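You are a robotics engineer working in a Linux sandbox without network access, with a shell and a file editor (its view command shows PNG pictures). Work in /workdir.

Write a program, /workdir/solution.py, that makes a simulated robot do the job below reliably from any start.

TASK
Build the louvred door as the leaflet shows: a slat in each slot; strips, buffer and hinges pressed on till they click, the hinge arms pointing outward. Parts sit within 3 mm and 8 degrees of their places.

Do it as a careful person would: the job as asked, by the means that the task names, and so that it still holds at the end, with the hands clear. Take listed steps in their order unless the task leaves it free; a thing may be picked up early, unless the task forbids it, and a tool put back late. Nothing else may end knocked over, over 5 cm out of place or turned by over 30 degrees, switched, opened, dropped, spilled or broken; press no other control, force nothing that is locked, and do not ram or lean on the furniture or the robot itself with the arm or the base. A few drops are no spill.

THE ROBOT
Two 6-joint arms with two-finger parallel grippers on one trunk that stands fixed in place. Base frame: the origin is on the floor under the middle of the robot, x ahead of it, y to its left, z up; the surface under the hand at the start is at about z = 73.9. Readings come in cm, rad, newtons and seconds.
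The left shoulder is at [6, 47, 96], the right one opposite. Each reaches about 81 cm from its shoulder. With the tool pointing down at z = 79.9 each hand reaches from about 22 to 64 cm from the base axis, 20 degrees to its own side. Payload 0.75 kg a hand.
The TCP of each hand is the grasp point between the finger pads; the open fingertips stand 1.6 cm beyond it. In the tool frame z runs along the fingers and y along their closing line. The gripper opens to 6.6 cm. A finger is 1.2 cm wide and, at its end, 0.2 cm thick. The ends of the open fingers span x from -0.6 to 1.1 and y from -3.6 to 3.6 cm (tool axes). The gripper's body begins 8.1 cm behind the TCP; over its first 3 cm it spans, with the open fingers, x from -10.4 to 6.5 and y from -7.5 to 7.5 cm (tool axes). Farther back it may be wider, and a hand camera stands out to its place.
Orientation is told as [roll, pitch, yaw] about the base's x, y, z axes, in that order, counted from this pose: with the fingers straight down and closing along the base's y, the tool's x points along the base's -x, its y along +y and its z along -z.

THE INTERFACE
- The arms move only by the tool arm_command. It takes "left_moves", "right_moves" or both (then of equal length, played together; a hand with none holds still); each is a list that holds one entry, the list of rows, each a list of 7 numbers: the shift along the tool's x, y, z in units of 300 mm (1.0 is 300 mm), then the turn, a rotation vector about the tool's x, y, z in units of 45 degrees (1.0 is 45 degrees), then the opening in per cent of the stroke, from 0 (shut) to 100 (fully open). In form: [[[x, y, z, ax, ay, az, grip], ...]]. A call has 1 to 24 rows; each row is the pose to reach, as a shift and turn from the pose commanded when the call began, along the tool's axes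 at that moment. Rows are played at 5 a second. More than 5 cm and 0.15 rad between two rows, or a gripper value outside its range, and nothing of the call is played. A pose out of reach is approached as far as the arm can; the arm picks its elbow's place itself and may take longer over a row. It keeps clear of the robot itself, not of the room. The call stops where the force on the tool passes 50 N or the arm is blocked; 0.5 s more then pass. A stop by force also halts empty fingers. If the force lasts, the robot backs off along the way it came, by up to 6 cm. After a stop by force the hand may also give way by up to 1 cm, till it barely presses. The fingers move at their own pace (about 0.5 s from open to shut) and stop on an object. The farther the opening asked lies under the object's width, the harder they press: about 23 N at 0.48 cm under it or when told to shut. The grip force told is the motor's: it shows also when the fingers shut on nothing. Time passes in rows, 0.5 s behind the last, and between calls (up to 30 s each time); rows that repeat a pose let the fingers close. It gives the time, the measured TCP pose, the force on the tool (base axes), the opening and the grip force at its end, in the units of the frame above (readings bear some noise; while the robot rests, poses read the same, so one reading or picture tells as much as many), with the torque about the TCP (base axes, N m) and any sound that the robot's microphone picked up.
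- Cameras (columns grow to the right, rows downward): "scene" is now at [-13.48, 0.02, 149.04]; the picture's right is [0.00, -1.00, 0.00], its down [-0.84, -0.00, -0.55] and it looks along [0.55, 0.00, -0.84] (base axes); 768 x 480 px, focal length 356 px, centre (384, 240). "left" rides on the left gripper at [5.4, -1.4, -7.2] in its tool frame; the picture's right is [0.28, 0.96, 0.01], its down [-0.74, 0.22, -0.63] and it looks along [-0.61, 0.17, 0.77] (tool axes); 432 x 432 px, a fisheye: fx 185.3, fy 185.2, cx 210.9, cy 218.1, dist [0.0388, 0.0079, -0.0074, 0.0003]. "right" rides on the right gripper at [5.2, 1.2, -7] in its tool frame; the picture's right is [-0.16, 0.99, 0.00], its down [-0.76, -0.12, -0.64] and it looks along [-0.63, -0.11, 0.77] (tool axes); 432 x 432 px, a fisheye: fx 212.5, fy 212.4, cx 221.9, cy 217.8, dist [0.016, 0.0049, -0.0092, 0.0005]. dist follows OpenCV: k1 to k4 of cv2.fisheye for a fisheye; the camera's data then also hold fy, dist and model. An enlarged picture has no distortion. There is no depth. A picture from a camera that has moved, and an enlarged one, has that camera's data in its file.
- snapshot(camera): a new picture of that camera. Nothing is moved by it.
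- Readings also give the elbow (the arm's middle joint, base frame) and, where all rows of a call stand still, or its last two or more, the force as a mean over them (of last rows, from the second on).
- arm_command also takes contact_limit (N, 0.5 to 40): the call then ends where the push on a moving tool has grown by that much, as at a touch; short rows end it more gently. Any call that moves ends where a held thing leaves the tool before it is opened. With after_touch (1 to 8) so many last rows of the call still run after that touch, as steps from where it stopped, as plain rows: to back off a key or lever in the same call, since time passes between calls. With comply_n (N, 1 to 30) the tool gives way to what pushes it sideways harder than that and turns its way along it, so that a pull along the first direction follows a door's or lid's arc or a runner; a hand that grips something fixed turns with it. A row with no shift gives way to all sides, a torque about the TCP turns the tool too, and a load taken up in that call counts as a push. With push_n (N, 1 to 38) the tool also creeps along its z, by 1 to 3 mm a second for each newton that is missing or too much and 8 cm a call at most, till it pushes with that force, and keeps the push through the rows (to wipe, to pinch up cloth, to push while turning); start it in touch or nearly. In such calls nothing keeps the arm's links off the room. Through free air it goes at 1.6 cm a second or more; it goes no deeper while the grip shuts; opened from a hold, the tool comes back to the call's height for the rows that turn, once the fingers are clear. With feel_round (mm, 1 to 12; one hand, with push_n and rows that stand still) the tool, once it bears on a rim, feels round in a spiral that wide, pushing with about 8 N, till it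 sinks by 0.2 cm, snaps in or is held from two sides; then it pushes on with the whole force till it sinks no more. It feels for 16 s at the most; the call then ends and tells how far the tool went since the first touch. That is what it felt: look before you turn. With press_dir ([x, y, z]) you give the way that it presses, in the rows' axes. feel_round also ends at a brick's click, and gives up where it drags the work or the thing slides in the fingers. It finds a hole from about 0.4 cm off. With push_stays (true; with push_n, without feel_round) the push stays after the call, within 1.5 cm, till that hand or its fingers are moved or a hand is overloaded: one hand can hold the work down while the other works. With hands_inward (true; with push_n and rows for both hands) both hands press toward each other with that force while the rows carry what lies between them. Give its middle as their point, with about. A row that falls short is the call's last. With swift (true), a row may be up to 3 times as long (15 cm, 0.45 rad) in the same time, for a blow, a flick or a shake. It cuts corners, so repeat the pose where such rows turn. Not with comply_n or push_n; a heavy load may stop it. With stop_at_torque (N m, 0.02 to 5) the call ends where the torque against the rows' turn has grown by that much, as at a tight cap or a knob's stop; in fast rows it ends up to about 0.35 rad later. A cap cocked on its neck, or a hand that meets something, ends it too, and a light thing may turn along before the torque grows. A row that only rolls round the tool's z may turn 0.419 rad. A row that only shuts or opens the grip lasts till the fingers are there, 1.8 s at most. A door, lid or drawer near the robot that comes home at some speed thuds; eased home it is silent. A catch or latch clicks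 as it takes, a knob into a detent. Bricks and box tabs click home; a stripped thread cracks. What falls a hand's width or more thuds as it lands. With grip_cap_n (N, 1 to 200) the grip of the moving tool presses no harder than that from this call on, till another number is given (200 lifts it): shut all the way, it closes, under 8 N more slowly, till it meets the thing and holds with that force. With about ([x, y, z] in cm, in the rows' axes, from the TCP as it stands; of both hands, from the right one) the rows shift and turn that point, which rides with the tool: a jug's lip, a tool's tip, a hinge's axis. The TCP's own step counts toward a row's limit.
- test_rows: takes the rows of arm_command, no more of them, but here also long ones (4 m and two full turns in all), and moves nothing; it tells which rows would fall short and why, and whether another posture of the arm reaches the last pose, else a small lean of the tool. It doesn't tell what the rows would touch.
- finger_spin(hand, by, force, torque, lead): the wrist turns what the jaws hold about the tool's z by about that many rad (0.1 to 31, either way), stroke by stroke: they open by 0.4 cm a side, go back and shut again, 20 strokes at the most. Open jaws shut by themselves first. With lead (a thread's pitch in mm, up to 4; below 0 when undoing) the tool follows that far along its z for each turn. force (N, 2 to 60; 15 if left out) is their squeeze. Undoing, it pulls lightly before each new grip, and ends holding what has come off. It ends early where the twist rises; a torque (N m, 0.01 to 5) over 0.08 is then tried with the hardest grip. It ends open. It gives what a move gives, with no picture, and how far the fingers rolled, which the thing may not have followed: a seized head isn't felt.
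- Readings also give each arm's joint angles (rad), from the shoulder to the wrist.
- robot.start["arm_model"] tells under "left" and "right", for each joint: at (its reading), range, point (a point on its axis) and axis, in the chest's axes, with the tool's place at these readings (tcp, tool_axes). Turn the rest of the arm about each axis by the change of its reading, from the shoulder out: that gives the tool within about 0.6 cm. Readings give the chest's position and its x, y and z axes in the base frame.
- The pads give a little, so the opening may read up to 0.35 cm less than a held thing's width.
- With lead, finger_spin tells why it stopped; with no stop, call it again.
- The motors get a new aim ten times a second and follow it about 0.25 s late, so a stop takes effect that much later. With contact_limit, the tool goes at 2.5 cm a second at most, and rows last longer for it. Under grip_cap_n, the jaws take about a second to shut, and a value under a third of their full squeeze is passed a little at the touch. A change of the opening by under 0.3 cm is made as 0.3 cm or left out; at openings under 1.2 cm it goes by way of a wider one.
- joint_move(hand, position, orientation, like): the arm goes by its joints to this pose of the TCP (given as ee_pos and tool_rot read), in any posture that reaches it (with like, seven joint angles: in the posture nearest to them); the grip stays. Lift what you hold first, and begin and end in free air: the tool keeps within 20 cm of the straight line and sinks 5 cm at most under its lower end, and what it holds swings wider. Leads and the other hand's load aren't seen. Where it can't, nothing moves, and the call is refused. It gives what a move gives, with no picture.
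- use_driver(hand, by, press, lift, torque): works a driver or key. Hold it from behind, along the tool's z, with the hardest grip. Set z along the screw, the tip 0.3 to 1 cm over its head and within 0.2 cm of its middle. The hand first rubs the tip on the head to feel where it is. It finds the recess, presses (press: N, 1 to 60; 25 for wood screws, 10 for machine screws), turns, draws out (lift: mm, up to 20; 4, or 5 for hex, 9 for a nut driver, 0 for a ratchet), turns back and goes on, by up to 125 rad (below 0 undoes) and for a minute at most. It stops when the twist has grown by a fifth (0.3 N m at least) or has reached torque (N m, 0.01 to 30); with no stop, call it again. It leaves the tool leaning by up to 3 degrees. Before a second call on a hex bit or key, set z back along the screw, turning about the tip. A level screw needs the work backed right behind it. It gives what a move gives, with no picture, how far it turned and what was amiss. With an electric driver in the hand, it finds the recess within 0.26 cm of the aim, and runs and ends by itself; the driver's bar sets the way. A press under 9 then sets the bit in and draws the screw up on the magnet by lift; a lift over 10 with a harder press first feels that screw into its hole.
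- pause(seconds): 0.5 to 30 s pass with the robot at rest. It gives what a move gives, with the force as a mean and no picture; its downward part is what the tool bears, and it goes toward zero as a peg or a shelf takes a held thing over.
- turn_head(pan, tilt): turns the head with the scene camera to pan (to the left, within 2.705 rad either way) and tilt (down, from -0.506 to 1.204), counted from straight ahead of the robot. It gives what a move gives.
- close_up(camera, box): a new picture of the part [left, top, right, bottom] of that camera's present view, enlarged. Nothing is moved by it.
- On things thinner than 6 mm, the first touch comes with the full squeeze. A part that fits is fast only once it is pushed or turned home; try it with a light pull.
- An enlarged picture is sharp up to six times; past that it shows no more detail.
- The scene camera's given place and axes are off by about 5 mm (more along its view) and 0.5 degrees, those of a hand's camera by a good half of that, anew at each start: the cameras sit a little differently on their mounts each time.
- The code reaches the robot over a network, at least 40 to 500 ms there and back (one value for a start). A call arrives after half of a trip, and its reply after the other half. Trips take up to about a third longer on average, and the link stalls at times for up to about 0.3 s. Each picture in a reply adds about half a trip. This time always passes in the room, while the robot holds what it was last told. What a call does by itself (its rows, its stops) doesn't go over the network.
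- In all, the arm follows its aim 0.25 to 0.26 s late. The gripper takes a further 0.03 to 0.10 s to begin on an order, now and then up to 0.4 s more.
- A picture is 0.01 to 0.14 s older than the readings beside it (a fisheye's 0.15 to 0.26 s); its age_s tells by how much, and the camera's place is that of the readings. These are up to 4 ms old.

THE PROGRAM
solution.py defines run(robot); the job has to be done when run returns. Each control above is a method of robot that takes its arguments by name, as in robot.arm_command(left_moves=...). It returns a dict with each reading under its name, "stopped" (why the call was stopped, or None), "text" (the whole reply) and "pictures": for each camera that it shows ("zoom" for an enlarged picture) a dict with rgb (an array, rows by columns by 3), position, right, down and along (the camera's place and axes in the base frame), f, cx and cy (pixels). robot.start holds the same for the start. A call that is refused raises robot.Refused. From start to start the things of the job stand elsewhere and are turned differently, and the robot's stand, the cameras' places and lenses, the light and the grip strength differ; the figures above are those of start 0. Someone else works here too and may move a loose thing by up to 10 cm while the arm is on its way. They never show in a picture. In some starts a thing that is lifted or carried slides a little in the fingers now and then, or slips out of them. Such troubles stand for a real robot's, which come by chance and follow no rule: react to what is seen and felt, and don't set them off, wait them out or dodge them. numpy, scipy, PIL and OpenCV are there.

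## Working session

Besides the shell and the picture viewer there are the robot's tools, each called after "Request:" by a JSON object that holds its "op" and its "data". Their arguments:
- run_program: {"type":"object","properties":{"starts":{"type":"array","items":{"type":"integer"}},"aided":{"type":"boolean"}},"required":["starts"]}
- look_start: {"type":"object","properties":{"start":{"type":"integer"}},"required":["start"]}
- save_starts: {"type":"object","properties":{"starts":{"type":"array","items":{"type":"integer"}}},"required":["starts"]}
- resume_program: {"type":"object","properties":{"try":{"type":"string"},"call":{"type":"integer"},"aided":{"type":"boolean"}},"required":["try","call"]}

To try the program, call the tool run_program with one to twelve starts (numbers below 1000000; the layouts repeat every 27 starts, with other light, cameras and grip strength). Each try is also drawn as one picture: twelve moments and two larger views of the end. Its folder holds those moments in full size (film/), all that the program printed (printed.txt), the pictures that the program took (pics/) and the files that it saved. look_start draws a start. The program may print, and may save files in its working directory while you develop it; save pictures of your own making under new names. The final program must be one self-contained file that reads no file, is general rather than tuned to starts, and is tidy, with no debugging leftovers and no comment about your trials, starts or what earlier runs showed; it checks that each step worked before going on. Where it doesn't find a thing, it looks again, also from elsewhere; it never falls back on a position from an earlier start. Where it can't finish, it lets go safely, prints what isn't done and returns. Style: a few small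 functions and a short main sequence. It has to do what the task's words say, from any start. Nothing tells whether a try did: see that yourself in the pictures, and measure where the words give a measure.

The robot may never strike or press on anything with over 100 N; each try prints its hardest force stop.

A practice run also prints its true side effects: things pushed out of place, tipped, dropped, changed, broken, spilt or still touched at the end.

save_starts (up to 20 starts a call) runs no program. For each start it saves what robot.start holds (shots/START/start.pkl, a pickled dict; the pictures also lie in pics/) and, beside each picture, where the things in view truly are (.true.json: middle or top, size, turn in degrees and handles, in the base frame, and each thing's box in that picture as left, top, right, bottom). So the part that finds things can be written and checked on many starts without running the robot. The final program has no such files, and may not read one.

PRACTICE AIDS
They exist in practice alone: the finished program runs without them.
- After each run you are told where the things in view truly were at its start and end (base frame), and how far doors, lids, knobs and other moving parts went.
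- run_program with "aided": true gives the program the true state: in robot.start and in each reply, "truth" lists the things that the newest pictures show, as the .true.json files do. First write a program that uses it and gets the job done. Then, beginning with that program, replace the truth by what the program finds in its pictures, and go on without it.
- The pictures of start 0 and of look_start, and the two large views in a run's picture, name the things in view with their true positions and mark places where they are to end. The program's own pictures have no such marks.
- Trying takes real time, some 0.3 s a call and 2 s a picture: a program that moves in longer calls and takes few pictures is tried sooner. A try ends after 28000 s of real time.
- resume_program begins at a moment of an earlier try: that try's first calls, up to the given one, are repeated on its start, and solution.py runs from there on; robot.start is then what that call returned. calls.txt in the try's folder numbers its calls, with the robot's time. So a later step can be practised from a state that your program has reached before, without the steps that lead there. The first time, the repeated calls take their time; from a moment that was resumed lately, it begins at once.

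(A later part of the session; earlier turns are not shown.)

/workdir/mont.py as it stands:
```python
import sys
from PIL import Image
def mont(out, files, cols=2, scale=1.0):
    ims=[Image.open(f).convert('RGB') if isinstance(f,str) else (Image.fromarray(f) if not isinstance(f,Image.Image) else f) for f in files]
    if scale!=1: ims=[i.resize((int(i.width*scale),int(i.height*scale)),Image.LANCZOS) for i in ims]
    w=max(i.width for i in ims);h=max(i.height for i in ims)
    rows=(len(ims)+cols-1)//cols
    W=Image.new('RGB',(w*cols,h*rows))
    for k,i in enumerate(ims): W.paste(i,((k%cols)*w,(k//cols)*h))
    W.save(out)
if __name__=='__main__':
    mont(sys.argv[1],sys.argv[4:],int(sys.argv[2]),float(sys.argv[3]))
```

Request:
{"op": "run_program", "data": {"starts": [0]}}

```text
start 0: the program crashed; ended at 3 s after 2 calls; force stops 0; side effects: none; picture: runs/003_start0/film.png
truly, at the start (base frame, cm): door frame middle [45.3, -2.9, 76.2], turned -101.0 degrees; louvre slat middle [59.4, 41.8, 76.4], turned 0.0 degrees; louvre slat middle [58.7, 38.8, 76.4], turned 0.0 degrees; louvre slat middle [58.0, 35.8, 76.4], turned 0.0 degrees; louvre slat middle [57.3, 32.8, 76.4], turned 0.0 degrees; louvre slat middle [56.6, 29.8, 76.4], turned 0.0 degrees; louvre slat middle [56.0, 26.7, 76.4], turned 0.0 degrees; louvre slat middle [55.3, 23.7, 76.4], turned 0.0 degrees; louvre slat middle [54.6, 20.7, 76.4], turned 0.0 degrees; cover strip middle [39.6, -25.6, 74.7], turned -4.0 degrees; cover strip middle [60.8, -25.3, 74.7], turned -90.0 degrees; door hinge middle [49.0, -43.2, 75.3], turned 126.0 degrees; door hinge middle [33.1, -43.4, 76.0], turned 67.0 degrees; door buffer middle [40.3, -43.6, 74.7], turned -177.0 degrees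; hinge holder middle [42.4, -34.7, 74.8], turned -97.0 degrees; slat rack middle [57.0, 31.3, 74.9], turned -103.0 degrees
truly, at the end (base frame, cm): door frame middle [45.3, -2.9, 76.2], turned -101.0 degrees; louvre slat middle [59.4, 41.8, 76.4], turned 0.0 degrees; louvre slat middle [58.7, 38.8, 76.4], turned 0.0 degrees; louvre slat middle [58.0, 35.8, 76.4], turned 0.0 degrees; louvre slat middle [57.3, 32.8, 76.4], turned 0.0 degrees; louvre slat middle [56.6, 29.8, 76.4], turned 0.0 degrees; louvre slat middle [56.0, 26.7, 76.4], turned 0.0 degrees; louvre slat middle [55.3, 23.7, 76.4], turned 0.0 degrees; louvre slat middle [54.6, 20.7, 76.4], turned 0.0 degrees; cover strip middle [39.6, -25.6, 74.7], turned -4.0 degrees; cover strip middle [60.8, -25.3, 74.7], turned -90.0 degrees; door hinge middle [49.0, -43.2, 75.3], turned 126.0 degrees; door hinge middle [33.1, -43.4, 76.0], turned 67.0 degrees; door buffer middle [40.3, -43.6, 74.7], turned -177.0 degrees; plinth clip middle [40.4, -73.9, 76.1], turned -95.0 degrees; leg plate middle [47.1, -74.5, 75.8], turned -95.0 degrees
/workdir/runs/003_start0 2 ['Refused', 'start']
jm 1.1906006336212158
Traceback (most recent call last):
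  File "solution.py", line 10, in run
    r=robot.joint_move(hand="left",position=[45,-2,86],orientation=[0,0,0])
Refused: it found no way there; nothing moved
```

Request:
{"op": "save_starts", "data": {"starts": [27,28,29,30,31,32,54,55,56,57,58,59]}}

```text
shots/27: start.pkl, pics/000_scene.true.json, pics/000_right.true.json, pics/000_left.true.json
shots/28: start.pkl, pics/000_scene.true.json, pics/000_right.true.json, pics/000_left.true.json
shots/29: start.pkl, pics/000_scene.true.json, pics/000_right.true.json, pics/000_left.true.json
shots/30: start.pkl, pics/000_scene.true.json, pics/000_right.true.json, pics/000_left.true.json
shots/31: start.pkl, pics/000_scene.true.json, pics/000_right.true.json, pics/000_left.true.json
shots/32: start.pkl, pics/000_scene.true.json, pics/000_right.true.json, pics/000_left.true.json
shots/54: start.pkl, pics/000_scene.true.json, pics/000_right.true.json, pics/000_left.true.json
shots/55: start.pkl, pics/000_scene.true.json, pics/000_right.true.json, pics/000_left.true.json
shots/56: start.pkl, pics/000_scene.true.json, pics/000_right.true.json, pics/000_left.true.json
shots/57: start.pkl, pics/000_scene.true.json, pics/000_right.true.json, pics/000_left.true.json
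shots/58: start.pkl, pics/000_scene.true.json, pics/000_right.true.json, pics/000_left.true.json
shots/59: start.pkl, pics/000_scene.true.json, pics/000_right.true.json, pics/000_left.true.json
```

```bash
cd /workdir; python3 -c "
import json,pickle,numpy as np
from scipy.spatial.transform import Rotation as Rot
for i in [0,27,54,1,28,55,2,29,56,3,30,57,4,31,58,5,32,59]:
    t={}
    for c in ('scene','left','right'):
        for x in json.load(open(f'/workdir/shots/{i}/pics/000_{c}.true.json'))['things']: t[(x['name'],tuple(x['centre']))]=x
    print(i,' | '.join(f\"{x['name'].split()[1]} {x['centre'][0]:.0f},{x['centre'][1]:.0f} y{x['yaw']:.0f} t{x['tilt']}\" for x in t.values() if x['name'] in('door frame','cover strip','door hinge','door buffer','slat rack','hinge holder')))
for i in range(20):
    s=pickle.load(open(f'shots/{i}/start.pkl','rb')); p=s['pictures']
    o=f\"{i} {p['scene']['position']} f{p['scene']['f']} {p['scene']['rgb'].shape[:2]} {s['head pan, tilt']} {'dist' in p['scene']}\"
    for h in ('left','right'):
        R=Rot.from_euler('xyz',s[h+'_tool_rot']).as_matrix()@np.diag([-1,1,-1])
        o+=f\" {np.round(R.T@(p[h]['position']-s[h+'_ee_pos']),1)}{np.round(R.T@p[h]['along'],2)} f{p[h]['f']}\"
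    print(o)
"
sed -i 's/position=\[45,-2,86\]/position=[36,22,86]/' solution.py
```

```text
0 frame 45,-3 y-101 t0 | strip 40,-26 y-4 t0 | strip 61,-25 y-90 t0 | hinge 49,-43 y126 t38 | hinge 33,-43 y67 t0 | buffer 40,-44 y-177 t91 | holder 42,-35 y-97 t0 | rack 57,31 y-103 t0
27 frame 45,-3 y-101 t0 | strip 40,-26 y-4 t0 | strip 61,-25 y-90 t0 | hinge 49,-43 y123 t38 | hinge 33,-43 y67 t0 | buffer 40,-43 y-177 t91 | holder 42,-35 y-97 t0 | rack 57,31 y-103 t0
54 frame 45,-3 y-101 t0 | strip 40,-26 y-4 t0 | strip 61,-25 y-90 t0 | hinge 49,-43 y124 t38 | hinge 33,-43 y67 t0 | buffer 40,-44 y-177 t91 | holder 42,-35 y-97 t0 | rack 57,31 y-103 t0
1 frame 40,12 y0 t0 | strip 43,-12 y0 t0 | strip 41,-35 y-178 t0 | hinge 70,-20 y-125 t0 | hinge 50,-5 y-58 t38 | buffer 35,-3 y112 t91 | rack 40,43 y-80 t0 | holder 41,-29 y-87 t0
28 frame 40,12 y0 t0 | strip 43,-12 y0 t0 | strip 41,-35 y-178 t0 | hinge 70,-20 y-125 t0 | hinge 50,-5 y-57 t38 | buffer 35,-3 y112 t91 | rack 40,43 y-80 t0 | holder 41,-29 y-87 t0
55 frame 40,12 y0 t0 | strip 43,-12 y0 t0 | strip 41,-35 y-178 t0 | hinge 70,-20 y-125 t0 | hinge 51,-5 y-57 t38 | buffer 36,-3 y112 t91 | rack 40,43 y-80 t0 | holder 41,-29 y-87 t0
2 frame 44,-3 y-87 t0 | strip 48,-26 y0 t0 | strip 46,-46 y-1 t0 | hinge 70,-35 y-86 t0 | hinge 51,-31 y-94 t42 | buffer 34,-31 y35 t91 | rack 38,33 y-58 t0 | holder 47,-37 y-86 t0
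29 frame 44,-3 y-87 t0 | strip 48,-26 y0 t0 | strip 46,-46 y-1 t0 | hinge 70,-35 y-86 t0 | hinge 51,-31 y-97 t42 | buffer 34,-31 y35 t91 | rack 38,33 y-58 t0 | holder 47,-37 y-86 t0
56 frame 44,-3 y-87 t0 | strip 48,-26 y0 t0 | strip 46,-46 y-1 t0 | hinge 70,-35 y-86 t0 | hinge 51,-31 y-89 t42 | buffer 34,-31 y35 t91 | rack 38,33 y-58 t0 | holder 47,-37 y-86 t0
3 frame 39,1 y-16 t0 | strip 32,-20 y-10 t0 | strip 32,-27 y-21 t0 | hinge 39,-45 y-50 t0 | hinge 49,-41 y-166 t0 | buffer 35,-15 y-98 t91 | holder 29,-37 y-99 t0 | rack 40,27 y-63 t0
30 frame 39,1 y-16 t0 | strip 32,-20 y-10 t0 | strip 32,-27 y-21 t0 | hinge 39,-45 y-50 t0 | hinge 49,-41 y-166 t0 | buffer 36,-15 y-98 t91 | holder 29,-37 y-99 t0 | rack 40,27 y-63 t0
57 frame 39,1 y-16 t0 | strip 32,-20 y-10 t0 | strip 32,-27 y-21 t0 | hinge 39,-45 y-50 t0 | hinge 49,-41 y-166 t0 | buffer 36,-15 y-98 t91 | holder 29,-37 y-99 t0 | rack 40,27 y-63 t0
4 frame 41,-2 y7 t0 | strip 43,-21 y12 t0 | strip 45,-29 y-172 t0 | hinge 65,-23 y-87 t0 | hinge 40,-46 y109 t0 | buffer 68,-38 y-17 t91 | holder 47,-36 y-79 t0 | rack 30,35 y-48 t0
31 frame 41,-2 y7 t0 | strip 43,-21 y12 t0 | strip 45,-29 y-172 t0 | hinge 65,-23 y-87 t0 | hinge 40,-46 y109 t0 | buffer 68,-38 y-22 t91 | holder 47,-36 y-79 t0
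58 frame 41,-2 y7 t0 | strip 43,-21 y12 t0 | strip 45,-29 y-172 t0 | hinge 65,-23 y-87 t0 | hinge 40,-46 y109 t0 | buffer 68,-39 y-22 t91 | holder 47,-36 y-79 t0 | rack 30,35 y-48 t0
5 frame 41,9 y-175 t0 | strip 54,-10 y-174 t0 | strip 50,-15 y4 t0 | hinge 49,-23 y-86 t0 | hinge 51,-32 y137 t0 | buffer 67,-23 y30 t91 | rack 48,47 y-75 t0 | holder 45,-23 y-86 t0
32 frame 41,9 y-175 t0 | strip 54,-10 y-174 t0 | strip 50,-15 y4 t0 | hinge 49,-23 y-86 t0 | hinge 51,-32 y137 t0 | buffer 67,-23 y30 t91 | rack 48,47 y-75 t0 | holder 45,-23 y-86 t0
59 frame 41,9 y-175 t0 | strip 54,-10 y-174 t0 | strip 50,-15 y4 t0 | hinge 49,-23 y-86 t0 | hinge 51,-32 y137 t0 | holder 45,-23 y-86 t0 | rack 48,47 y-75 t0
0 [-1.3480e+01  2.0000e-02  1.4904e+02] f355.7 (480, 768) [0.003, 0.991] False [ 5.4 -1.6 -7.3][-0.61  0.17  0.77] f185.3 [ 5.2  1.3 -7. ][-0.63 -0.11  0.77] f212.5
1 [-13.06   0.99 149.63] f335.2 (480, 768) [0.129, 0.911] False [ 5.1 -1.7 -7. ][-0.64  0.1   0.76] f206.4 [ 5.4  1.8 -7.2][-0.62 -0.13  0.77] f205.8
2 [-1.2620e+01 -6.0000e-02  1.5016e+02] f352.5 (480, 768) [-0.007, 0.845] False [ 4.6 -1.2 -7. ][-0.59  0.22  0.77] f224.4 [ 5.5  1.1 -7. ][-0.58 -0.14  0.8 ] f211.3
3 [-14.52   0.27 148.05] f337.7 (480, 768) [0.044, 1.14] False [ 5.4 -1.1 -7.1][-0.55  0.17  0.82] f213.5 [ 4.8  1.6 -7.2][-0.52 -0.16  0.84] f222.2
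4 [-12.28  -0.62 150.77] f295.4 (480, 768) [-0.073, 0.771] False [ 4.7 -1.  -7.2][-0.53  0.14  0.84] f209.8 [ 4.6  1.4 -7. ][-0.55 -0.12  0.82] f211.9
5 [-13.22   0.42 149.37] f298.0 (480, 768) [0.056, 0.946] False [ 5.3 -1.3 -7.2][-0.56  0.22  0.8 ] f209.3 [ 5.   1.1 -7.1][-0.64 -0.14  0.76] f204.7
6 [-13.47   0.46 149.09] f321.4 (480, 768) [0.065, 0.986] False [ 5.1 -1.2 -7.2][-0.55  0.08  0.83] f206.1 [ 4.9  1.5 -7.4][-0.51 -0.2   0.84] f203.4
7 [-1.3000e+01  6.0000e-02  1.4963e+02] f349.5 (480, 768) [0.007, 0.913] False [ 5.  -1.8 -7.3][-0.57  0.1   0.81] f216.7 [ 5.2  1.5 -7.4][-0.61 -0.15  0.78] f216.6
8 [-12.51  -1.09 150.45] f296.5 (480, 768) [-0.133, 0.81] False [ 4.8 -1.1 -7.3][-0.59  0.15  0.79] f209.7 [ 5.5  1.  -7. ][-0.58 -0.11  0.81] f215.7
9 [-13.06  -1.01 149.64] f328.9 (480, 768) [-0.131, 0.911] False [ 5.  -2.1 -7.2][-0.61  0.17  0.77] f195.7 [ 5.7  1.4 -7.3][-0.62 -0.17  0.76] f194.8
10 [-13.93   1.14 148.67] f386.8 (480, 768) [0.168, 1.044] False [ 4.9 -1.2 -7.3][-0.52  0.16  0.84] f211.0 [ 4.8  1.4 -6.9][-0.63 -0.19  0.76] f212.8
11 [-12.6    0.62 150.24] f317.7 (480, 768) [0.077, 0.836] False [ 5.3 -1.7 -7.2][-0.6   0.21  0.78] f203.6 [ 5.7  1.6 -7.4][-0.61 -0.13  0.78] f216.0
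12 [-12.67   1.24 150.24] f362.6 (480, 768) [0.152, 0.836] False [ 5.6 -1.  -7.2][-0.6   0.21  0.77] f216.4 [ 5.1  2.1 -6.8][-0.6  -0.19  0.77] f211.9
13 [-12.66  -2.   150.49] f339.1 (480, 768) [-0.244, 0.805] False [ 5.3 -1.5 -7.2][-0.54  0.2   0.82] f197.7 [ 5.1  1.3 -7.3][-0.52 -0.21  0.83] f205.0
14 [-1.4030e+01  6.0000e-02  1.4848e+02] f329.2 (480, 768) [0.009, 1.072] False [ 5.3 -2.  -7.2][-0.54  0.17  0.83] f201.0 [ 5.2  1.8 -7.1][-0.59 -0.13  0.8 ] f203.9
15 [-14.39  -1.58 148.33] f296.4 (480, 768) [-0.246, 1.094] False [ 5.3 -2.2 -7.2][-0.54  0.16  0.83] f208.7 [ 5.1  1.3 -6.9][-0.55 -0.13  0.82] f210.1
16 [-13.11   2.06 149.85] f391.5 (480, 768) [0.264, 0.883] False [ 5.2 -1.6 -7.3][-0.59  0.21  0.78] f203.8 [ 4.6  1.9 -7.3][-0.54 -0.18  0.82] f209.1
17 [-12.88   0.41 149.8 ] f319.7 (480, 768) [0.052, 0.89] False [ 5.1 -2.1 -7.3][-0.59  0.19  0.79] f202.6 [ 5.4  1.8 -7.4][-0.59 -0.12  0.8 ] f193.9
18 [-14.05  -0.64 148.49] f368.4 (480, 768) [-0.096, 1.07] False [ 5.2 -1.4 -7.4][-0.52  0.11  0.85] f213.7 [ 5.2  1.7 -7.3][-0.61 -0.23  0.76] f203.2
19 [-13.38  -2.81 149.81] f290.3 (480, 768) [-0.367, 0.89] False [ 4.7 -1.7 -7.4][-0.59  0.15  0.79] f203.0 [ 4.7  1.2 -7. ][-0.57 -0.19  0.8 ] f215.3
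```

Request:
{"op": "run_program", "data": {"starts": [0], "aided": true}}

```text
start 0: the program ran to its end; ended at 120 s after 106 calls; force stops 0; side effects: none; picture: runs/005_start0/film.png
truly, at the start (base frame, cm): door frame middle [45.3, -2.9, 76.2], turned -101.0 degrees; louvre slat middle [59.4, 41.8, 76.4], turned 0.0 degrees; louvre slat middle [58.7, 38.8, 76.4], turned 0.0 degrees; louvre slat middle [58.0, 35.8, 76.4], turned 0.0 degrees; louvre slat middle [57.3, 32.8, 76.4], turned 0.0 degrees; louvre slat middle [56.6, 29.8, 76.4], turned 0.0 degrees; louvre slat middle [56.0, 26.7, 76.4], turned 0.0 degrees; louvre slat middle [55.3, 23.7, 76.4], turned 0.0 degrees; louvre slat middle [54.6, 20.7, 76.4], turned 0.0 degrees; cover strip middle [39.6, -25.6, 74.7], turned -4.0 degrees; cover strip middle [60.8, -25.3, 74.7], turned -90.0 degrees; door hinge middle [49.0, -43.2, 75.3], turned 126.0 degrees; door hinge middle [33.1, -43.4, 76.0], turned 67.0 degrees; door buffer middle [40.3, -43.6, 74.7], turned -177.0 degrees; hinge holder middle [42.4, -34.7, 74.8], turned -97.0 degrees; slat rack middle [57.0, 31.3, 74.9], turned -103.0 degrees
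truly, at the end (base frame, cm): door frame middle [45.3, -2.9, 76.2], turned -101.0 degrees; louvre slat middle [59.4, 41.8, 76.4], turned 0.0 degrees; louvre slat middle [58.7, 38.8, 76.4], turned 0.0 degrees; louvre slat middle [58.0, 35.8, 76.4], turned 0.0 degrees; louvre slat middle [57.3, 32.8, 76.4], turned 0.0 degrees; louvre slat middle [56.6, 29.8, 76.4], turned 0.0 degrees; louvre slat middle [56.0, 26.7, 76.4], turned 0.0 degrees; louvre slat middle [55.3, 23.7, 76.4], turned 0.0 degrees; louvre slat middle [54.6, 20.7, 76.4], turned 0.0 degrees; cover strip middle [39.6, -25.6, 74.7], turned -4.0 degrees; cover strip middle [60.8, -25.3, 74.7], turned -90.0 degrees; door hinge middle [49.0, -43.2, 75.3], turned 126.0 degrees; door hinge middle [33.1, -43.4, 76.0], turned 67.0 degrees; door buffer middle [40.3, -43.6, 74.7], turned -177.0 degrees; slat rack middle [57.0, 31.3, 74.9], turned -103.0 degrees; plinth clip middle [40.4, -73.9, 76.1], turned -95.0 degrees
1 103.1 [35.51, 22.26, 85.1] [0.015, 0.016, 0.007] [0.698, 0.307, 0.0, 1.895, -0.002, 0.962, 0.705] [-3.1, 2.1, -3.5]
5 -1 104.2 [35.5, 22.25, 85.11] [0.016, 0.016, 0.017] [0.698, 0.307, 0.0, 1.895, 0.0, 0.962, 0.716] [-2.2, 1.8, -3.4]
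5 1 105.2 [35.49, 22.25, 85.11] [0.016, 0.017, 0.016] [0.698, 0.307, 0.0, 1.895, 0.0, 0.962, 0.712] [-2.4, 1.6, -3.4]
5 1 106.3 [35.49, 22.25, 85.11] [0.016, 0.017, 0.007] [0.698, 0.307, 0.0, 1.895, 0.0, 0.963, 0.703] [-2.5, 1.0, -2.6]
5 1 107.4 [35.49, 22.25, 85.11] [0.016, 0.018, 0.004] [0.698, 0.307, 0.0, 1.895, 0.0, 0.963, 0.702] [-2.3, 1.7, -3.6]
5 1 108.4 [35.49, 22.25, 85.11] [0.016, 0.018, 0.004] [0.698, 0.307, 0.0, 1.895, 0.0, 0.963, 0.702] [-2.4, 2.8, -3.6]
96 ac 46.8548059463501
snap 0.8523235321044922
zoom 0.5469052791595459 1.57 times; it has an f, cx and cy of its own {'position': array([30.16, 20.57, 92.52]), 'right': array([-0.2827,  0.9591,  0.0132]), 'down': array([0.7523, 0.2132, 0.6233]), 'along': array([ 0.5951,  0.1862, -0.7819]), 'f': 290.8, 'cx': 203.0, 'cy': 221.2, 'age_s': 0.177, 'rgb': (432, 432, 3)}
zoom 0.666637659072876
left hand would fall short: row 1 (row 1: joint 2 at its end (1 is at the shoulder); short by 5.6 cm and 0.0 rad; no clear posture reaches the last pose from here)
clock: 115.9
left_ee_pos: [35.89, 22.02, 75.49]
left_tool_rot: [0.005, 0.002, 0.002]
left_contact_force: [0.6, 0.4, 2.8]
left_moment: [-0.1, -0.07, 0.11]
left_width: 0.64
left_finger_force: 0.3
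left_joint angles: [0.698, 0.529, 0.0, 1.937, -0.003, 0.679, 0.702]
left_elbow: [21.51, 34.01, 118.9]
right_ee_pos: [25.21, -62.03, 109.62]
right_tool_rot: [0.009, 0.01, 0.004]
right_contact_force: [0.7, -1.2, 2.3]
right_moment: [0.19, 0.09, 0.03]
right_width: 6.6
right_finger_force: 0.1
right_joint angles: [-0.665, -0.365, 0.0, 1.822, 0.0, 1.7, -0.668]
right_elbow: [1.91, -43.8, 126.09]
left joints allow a turn about the tool's z of: [3.665, -2.269]
chest position: [-0.01, 0.03, 96.01]
chest axes: [[1.0, 0.0, 0.0001], [0.0, 1.0, 0.0001], [-0.0001, -0.0001, 1.0]]
head pan, tilt: [0.003, 0.991]
stopped in row 12 (left hand): the force on the tool changed by as much as was asked; the commanded pose now lies on the row's line, as far along as the tool got stopped in row 12 (left hand): the force on the tool changed by as much as was asked; the commanded pose now lies on the row's line, as far along as the tool got
[35.89, 22.02, 75.5] [0.005, 0.002, 0.002] [0.7, 0.0, 2.5]
[35.58, 22.28, 84.66] [0.019, 0.019, 0.0] [1.7, -0.8, -8.0]
```

```bash
cd /workdir; sed -n '1,8p;22,27p' runs/005_start0/printed.txt; grep -E '^[0-5] -?1 ' runs/005_start0/printed.txt | awk 'NR<=64 || NR>80' | cut -d']' -f1-3 | sed 's/, / /g'; ls runs/005_start0/pics
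```

```text
/workdir/runs/005_start0 2 ['Refused', 'start']
jm 1.1951546669006348
jm 0.7812988758087158
[35.82, 21.98, 85.89] [0.005, 0.005, -0.001]
ac 0.567495584487915
clock: 5.9
left_ee_pos: [35.73, 22.09, 85.62]
left_tool_rot: [0.01, 0.01, -0.005]
right_finger_force: 0.0
right_joint angles: [-0.665, -0.365, 0.0, 1.82, 0.002, 1.7, -0.668]
right_elbow: [2.0, -43.81, 126.21]
left joints allow a turn about the tool's z of: [3.665, -2.269]
chest position: [0.0, 0.03, 96.01]
chest axes: [[1.0, 0.0, 0.0], [0.0, 1.0, 0.0], [0.0, 0.0, 1.0]]
0 1 6.9 [35.72 22.09 85.62] [0.01 0.01 -0.005] [0.698 0.3 0.0 1.885 0.0 0.972 0.693
0 1 8.0 [35.72 22.09 85.62] [0.01 0.01 -0.005] [0.698 0.3 0.0 1.885 0.0 0.972 0.693
0 1 9.1 [35.67 22.13 85.56] [0.01 0.012 -0.005] [0.698 0.3 0.0 1.887 0.0 0.972 0.693
0 1 10.1 [35.63 22.15 85.53] [0.012 0.012 -0.003] [0.698 0.3 0.0 1.888 0.0 0.972 0.695
0 -1 11.2 [35.63 22.15 85.53] [0.012 0.012 -0.003] [0.698 0.3 0.0 1.888 0.0 0.972 0.695
0 -1 12.3 [35.63 22.15 85.53] [0.012 0.012 -0.003] [0.698 0.3 0.0 1.888 0.0 0.972 0.695
0 -1 13.3 [35.63 22.15 85.53] [0.012 0.012 -0.003] [0.698 0.3 0.0 1.888 0.0 0.972 0.695
0 -1 14.4 [35.6 22.17 85.55] [0.012 0.014 -0.003] [0.698 0.3 0.0 1.888 0.0 0.972 0.693
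0 -1 15.5 [35.62 22.19 85.51] [0.014 0.014 -0.005] [0.698 0.302 0.0 1.888 0.0 0.972 0.693
0 -1 16.5 [35.77 22.19 85.55] [0.013 0.014 -0.005] [0.695 0.302 0.0 1.883 0.0 0.974 0.689
0 -1 17.6 [35.81 22.21 85.5] [0.013 0.014 -0.005] [0.695 0.305 0.0 1.883 0.0 0.974 0.689
0 -1 18.7 [35.94 22.25 85.55] [0.013 0.014 -0.004] [0.691 0.307 0.0 1.878 0.0 0.976 0.688
0 1 19.7 [35.94 22.25 85.55] [0.013 0.014 -0.004] [0.691 0.307 0.0 1.878 0.0 0.976 0.688
0 1 20.8 [35.94 22.25 85.55] [0.013 0.014 -0.004] [0.691 0.307 0.0 1.878 0.0 0.976 0.688
0 1 21.8 [35.94 22.25 85.55] [0.013 0.014 -0.004] [0.691 0.307 0.0 1.878 0.0 0.976 0.688
0 1 22.9 [35.95 22.24 85.55] [0.013 0.014 -0.004] [0.691 0.307 0.0 1.878 0.0 0.976 0.688
1 1 24.0 [35.95 22.24 85.55] [0.013 0.014 -0.004] [0.691 0.307 0.0 1.878 0.0 0.976 0.688
1 1 25.0 [35.86 22.3 85.44] [0.014 0.016 -0.003] [0.691 0.307 0.0 1.883 0.0 0.974 0.688
1 1 26.1 [35.85 22.31 85.44] [0.014 0.016 -0.003] [0.691 0.307 0.0 1.883 0.0 0.974 0.688
1 1 27.2 [35.71 22.44 85.32] [0.017 0.019 -0.003] [0.691 0.307 0.0 1.888 0.0 0.974 0.686
1 -1 28.2 [35.71 22.44 85.31] [0.017 0.019 -0.003] [0.691 0.307 0.0 1.888 0.0 0.972 0.686
1 -1 29.3 [35.71 22.44 85.31] [0.017 0.019 -0.003] [0.691 0.307 0.0 1.888 0.0 0.972 0.686
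1 -1 30.5 [35.71 22.44 85.31] [0.017 0.019 -0.003] [0.691 0.307 0.0 1.888 0.0 0.972 0.688
1 -1 31.5 [35.73 22.41 85.31] [0.016 0.018 -0.002] [0.691 0.307 0.0 1.888 0.0 0.97 0.688
1 -1 32.6 [35.73 22.41 85.31] [0.016 0.018 -0.002] [0.691 0.307 0.0 1.888 0.0 0.97 0.688
1 -1 33.7 [35.68 22.31 85.32] [0.016 0.018 -0.003] [0.695 0.307 0.0 1.888 0.0 0.97 0.689
1 -1 34.7 [35.75 22.21 85.39] [0.014 0.016 -0.003] [0.695 0.307 0.0 1.885 0.0 0.97 0.691
1 -1 35.8 [35.75 22.07 85.42] [0.012 0.014 -0.003] [0.696 0.307 0.0 1.883 0.0 0.97 0.693
1 1 36.9 [35.75 22.07 85.42] [0.012 0.014 -0.003] [0.696 0.307 0.0 1.883 0.0 0.97 0.693
1 1 37.9 [35.75 22.07 85.42] [0.012 0.014 -0.003] [0.698 0.307 0.0 1.883 0.0 0.97 0.693
1 1 39.0 [35.75 22.07 85.42] [0.012 0.014 -0.003] [0.698 0.307 0.0 1.883 0.0 0.97 0.693
1 1 40.1 [35.76 22.08 85.42] [0.012 0.014 -0.005] [0.696 0.307 0.0 1.883 0.0 0.97 0.689
2 1 41.1 [35.79 22.07 85.42] [0.011 0.012 -0.005] [0.696 0.307 0.0 1.883 0.0 0.97 0.689
2 1 42.2 [35.8 22.08 85.4] [0.009 0.01 -0.005] [0.696 0.307 0.0 1.885 0.0 0.965 0.689
2 1 43.2 [35.83 22.05 85.39] [0.008 0.009 -0.005] [0.696 0.307 0.0 1.885 0.0 0.963 0.689
2 1 44.3 [35.89 22.03 85.39] [0.007 0.007 -0.005] [0.696 0.307 0.0 1.885 0.0 0.96 0.689
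2 -1 45.4 [35.81 22.07 85.34] [0.007 0.009 -0.005] [0.696 0.307 0.0 1.887 0.0 0.96 0.689
2 -1 46.5 [35.81 22.07 85.34] [0.007 0.009 -0.005] [0.696 0.307 0.0 1.887 0.0 0.96 0.689
2 -1 47.5 [35.79 22.08 85.34] [0.008 0.009 -0.005] [0.696 0.307 0.0 1.887 0.0 0.962 0.689
2 -1 48.6 [35.76 22.11 85.34] [0.01 0.01 -0.005] [0.696 0.307 0.0 1.887 0.0 0.963 0.689
2 -1 49.6 [35.7 22.18 85.33] [0.014 0.016 -0.005] [0.696 0.307 0.0 1.887 0.0 0.969 0.689
2 -1 50.7 [35.64 22.24 85.35] [0.016 0.017 -0.005] [0.696 0.307 0.0 1.887 0.0 0.972 0.689
2 -1 51.8 [35.6 22.28 85.35] [0.018 0.021 -0.005] [0.696 0.307 0.0 1.887 0.0 0.976 0.689
2 -1 52.8 [35.59 22.28 85.35] [0.018 0.021 -0.005] [0.696 0.307 0.0 1.887 0.0 0.976 0.689
2 1 53.9 [35.59 22.28 85.36] [0.018 0.021 -0.005] [0.696 0.307 0.0 1.887 0.0 0.976 0.689
2 1 55.0 [35.61 22.27 85.36] [0.018 0.019 -0.005] [0.696 0.307 0.0 1.887 0.0 0.976 0.689
2 1 56.0 [35.65 22.24 85.35] [0.016 0.017 -0.005] [0.696 0.307 0.0 1.887 0.0 0.972 0.689
2 1 57.1 [35.65 22.23 85.35] [0.016 0.017 -0.005] [0.696 0.307 0.0 1.887 0.0 0.972 0.689
3 1 58.2 [35.65 22.23 85.35] [0.016 0.017 -0.005] [0.696 0.307 0.0 1.887 0.0 0.972 0.689
3 1 59.2 [35.73 22.07 85.34] [0.005 0.016 0.0] [0.693 0.307 0.0 1.887 0.009 0.963 0.689
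3 1 60.3 [35.73 22.07 85.34] [0.005 0.016 0.0] [0.693 0.307 0.0 1.887 0.009 0.963 0.689
3 1 61.4 [35.72 22.17 85.14] [-0.004 0.016 -0.002] [0.689 0.307 0.0 1.895 0.016 0.951 0.677
3 -1 62.4 [35.72 22.18 85.14] [-0.004 0.016 -0.002] [0.689 0.307 0.0 1.895 0.016 0.951 0.677
3 -1 63.5 [35.72 22.34 85.15] [0.005 0.017 0.002] [0.689 0.307 0.0 1.895 0.009 0.956 0.684
3 -1 64.6 [35.72 22.35 85.15] [0.005 0.017 0.002] [0.689 0.307 0.0 1.895 0.009 0.958 0.684
3 -1 65.6 [35.6 22.39 85.15] [0.011 0.021 0.005] [0.691 0.307 0.0 1.895 0.007 0.963 0.691
3 -1 66.7 [35.66 22.45 85.23] [0.015 0.021 0.003] [0.691 0.307 0.0 1.892 0.003 0.97 0.691
3 -1 67.8 [35.68 22.38 85.36] [0.017 0.019 0.005] [0.693 0.307 0.0 1.887 0.0 0.976 0.696
3 -1 68.8 [35.64 22.37 85.41] [0.026 0.016 -0.002] [0.698 0.307 0.0 1.885 -0.01 0.981 0.702
3 -1 69.9 [35.67 22.41 85.41] [0.028 0.016 0.002] [0.698 0.307 0.0 1.885 -0.014 0.981 0.707
3 1 71.0 [35.67 22.41 85.41] [0.028 0.016 0.002] [0.698 0.307 0.0 1.885 -0.014 0.981 0.707
3 1 72.0 [35.72 22.37 85.41] [0.027 0.013 0.002] [0.698 0.307 0.0 1.885 -0.014 0.977 0.707
3 1 73.1 [35.73 22.35 85.41] [0.024 0.012 0.002] [0.698 0.307 0.0 1.885 -0.014 0.977 0.707
3 1 74.2 [35.67 22.15 85.39] [0.014 0.018 -0.002] [0.696 0.307 0.0 1.885 0.002 0.974 0.693
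5 1 92.5 [35.56 22.27 85.1] [0.016 0.014 -0.004] [0.698 0.307 0.0 1.895 -0.003 0.96 0.696
5 1 93.5 [35.55 22.27 85.1] [0.016 0.014 -0.014] [0.698 0.307 0.0 1.895 -0.003 0.962 0.686
5 1 94.6 [35.55 22.27 85.1] [0.016 0.014 -0.014] [0.698 0.307 0.0 1.895 -0.003 0.962 0.686
5 1 95.7 [35.55 22.27 85.1] [0.015 0.016 -0.025] [0.698 0.307 0.0 1.895 -0.003 0.962 0.674
5 -1 96.7 [35.54 22.27 85.1] [0.015 0.016 -0.023] [0.698 0.307 0.0 1.895 -0.003 0.962 0.675
5 -1 97.8 [35.54 22.27 85.1] [0.015 0.016 -0.023] [0.698 0.307 0.0 1.895 -0.003 0.962 0.675
5 -1 98.8 [35.53 22.27 85.1] [0.016 0.016 -0.014] [0.698 0.307 0.0 1.895 -0.002 0.962 0.686
5 -1 99.9 [35.53 22.27 85.1] [0.016 0.016 -0.014] [0.698 0.307 0.0 1.895 -0.002 0.962 0.686
5 -1 101.0 [35.52 22.26 85.1] [0.016 0.016 -0.003] [0.698 0.307 0.0 1.895 -0.002 0.962 0.695
5 -1 102.0 [35.51 22.26 85.1] [0.015 0.016 0.007] [0.698 0.307 0.0 1.895 -0.002 0.962 0.703
5 -1 103.1 [35.51 22.26 85.1] [0.015 0.016 0.007] [0.698 0.307 0.0 1.895 -0.002 0.962 0.705
5 -1 104.2 [35.5 22.25 85.11] [0.016 0.016 0.017] [0.698 0.307 0.0 1.895 0.0 0.962 0.716
5 1 105.2 [35.49 22.25 85.11] [0.016 0.017 0.016] [0.698 0.307 0.0 1.895 0.0 0.962 0.712
5 1 106.3 [35.49 22.25 85.11] [0.016 0.017 0.007] [0.698 0.307 0.0 1.895 0.0 0.963 0.703
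5 1 107.4 [35.49 22.25 85.11] [0.016 0.018 0.004] [0.698 0.307 0.0 1.895 0.0 0.963 0.702
5 1 108.4 [35.49 22.25 85.11] [0.016 0.018 0.004] [0.698 0.307 0.0 1.895 0.0 0.963 0.702
000_left.json
000_left.png
000_right.json
000_right.png
000_scene.json
000_scene.png
120_left.json
120_left.png
121_zoom.json
121_zoom.png
122_zoom.json
122_zoom.png
```

```bash
cd /workdir; cat > solution.py <<'EOF'
import numpy as np, pickle, time, os
from scipy.spatial.transform import Rotation as Rot
R0=np.diag([-1.,1,-1])
def pose(r,h): return np.array(r[h+'_ee_pos']), Rot.from_euler('xyz',r[h+'_tool_rot']).as_matrix()@R0
def run(robot):
    out=[]
    r=robot.joint_move(hand="right",position=[25,-62,110],orientation=[0,0,0])
    robot.turn_head(pan=0.35,tilt=0.78)
    c=robot.snapshot(camera='scene')['pictures']['scene']
    C=c['position']+66*c['along']
    print(C)
    rt,dn,al=c['right'],c['down'],c['along']
    for x,g in ((dn,100),(-al,100),(-al,10),(al,30)):
        z=rt; R=np.c_[x,np.cross(z,x),z]; R=Rot.from_matrix(R).as_matrix()
        try: r=robot.joint_move(hand="left",position=list(C+8*rt),orientation=list(Rot.from_matrix(R@R0).as_euler('xyz')))
        except robot.Refused as e: print(e); continue
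        r=robot.arm_command(left_moves=[[[0,0,0,0,0,0,g]]*3])
        print(r['left_ee_pos'],r['left_joint angles'])
        z=robot.close_up(camera='scene',box=[384-112,240-70,384+112,240+70])['pictures']['zoom']
        h=robot.snapshot(camera='left')['pictures']['left']
        out.append((r,z,h))
    pickle.dump(out,open('g.pkl','wb'))
EOF
```

```text
(no output)
```

Request:
{"op": "run_program", "data": {"starts": [0], "aided": true}}

```text
start 0: the program ran to its end; ended at 26 s after 19 calls; force stops 0; side effects: none; picture: runs/006_start0/film.png
truly, at the start (base frame, cm): door frame middle [45.3, -2.9, 76.2], turned -101.0 degrees; louvre slat middle [59.4, 41.8, 76.4], turned 0.0 degrees; louvre slat middle [58.7, 38.8, 76.4], turned 0.0 degrees; louvre slat middle [58.0, 35.8, 76.4], turned 0.0 degrees; louvre slat middle [57.3, 32.8, 76.4], turned 0.0 degrees; louvre slat middle [56.6, 29.8, 76.4], turned 0.0 degrees; louvre slat middle [56.0, 26.7, 76.4], turned 0.0 degrees; louvre slat middle [55.3, 23.7, 76.4], turned 0.0 degrees; louvre slat middle [54.6, 20.7, 76.4], turned 0.0 degrees; cover strip middle [39.6, -25.6, 74.7], turned -4.0 degrees; cover strip middle [60.8, -25.3, 74.7], turned -90.0 degrees; door hinge middle [49.0, -43.2, 75.3], turned 126.0 degrees; door hinge middle [33.1, -43.4, 76.0], turned 67.0 degrees; door buffer middle [40.3, -43.6, 74.7], turned -177.0 degrees; hinge holder middle [42.4, -34.7, 74.8], turned -97.0 degrees; slat rack middle [57.0, 31.3, 74.9], turned -103.0 degrees
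truly, at the end (base frame, cm): door frame middle [45.3, -2.9, 76.2], turned -101.0 degrees; louvre slat middle [59.4, 41.8, 76.4], turned 0.0 degrees; louvre slat middle [58.7, 38.8, 76.4], turned 0.0 degrees; louvre slat middle [58.0, 35.8, 76.4], turned 0.0 degrees; louvre slat middle [57.3, 32.8, 76.4], turned 0.0 degrees; louvre slat middle [56.6, 29.8, 76.4], turned 0.0 degrees; louvre slat middle [56.0, 26.7, 76.4], turned 0.0 degrees; louvre slat middle [55.3, 23.7, 76.4], turned 0.0 degrees; louvre slat middle [54.6, 20.7, 76.4], turned 0.0 degrees; cover strip middle [39.6, -25.6, 74.7], turned -4.0 degrees; cover strip middle [60.8, -25.3, 74.7], turned -90.0 degrees; door hinge middle [49.0, -43.2, 75.3], turned 126.0 degrees; door hinge middle [33.1, -43.4, 76.0], turned 67.0 degrees; door buffer middle [40.3, -43.6, 74.7], turned -177.0 degrees; plinth clip middle [40.4, -73.9, 76.1], turned -95.0 degrees; slat rack middle [57.0, 31.3, 74.9], turned -103.0 degrees
[ 31.1988  19.0534 104.2392]
[34.07, 11.37, 103.04] [0.677, 0.03, 0.0, 2.374, -0.693, -0.929, 1.236]
[34.02, 11.44, 103.09] [0.67, 0.03, 0.0, 2.374, -0.707, -0.937, 2.812]
[34.02, 11.44, 103.09] [0.67, 0.03, 0.0, 2.374, -0.707, -0.937, 2.817]
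[33.97, 11.43, 103.17] [0.67, 0.028, 0.0, 2.374, -0.707, -0.937, -0.33]
```

```bash
cd /workdir; python3 -c "
import pickle
from mont import mont
o=pickle.load(open('runs/006_start0/g.pkl','rb'))
mont('v/a.png',[z['rgb'] for r,z,h in o],2,1.25)
mont('v/b.png',[h['rgb'] for r,z,h in o[1:]],3,1.3)
print(o[0][1]['f'])
"
```

```text
1219.5
```

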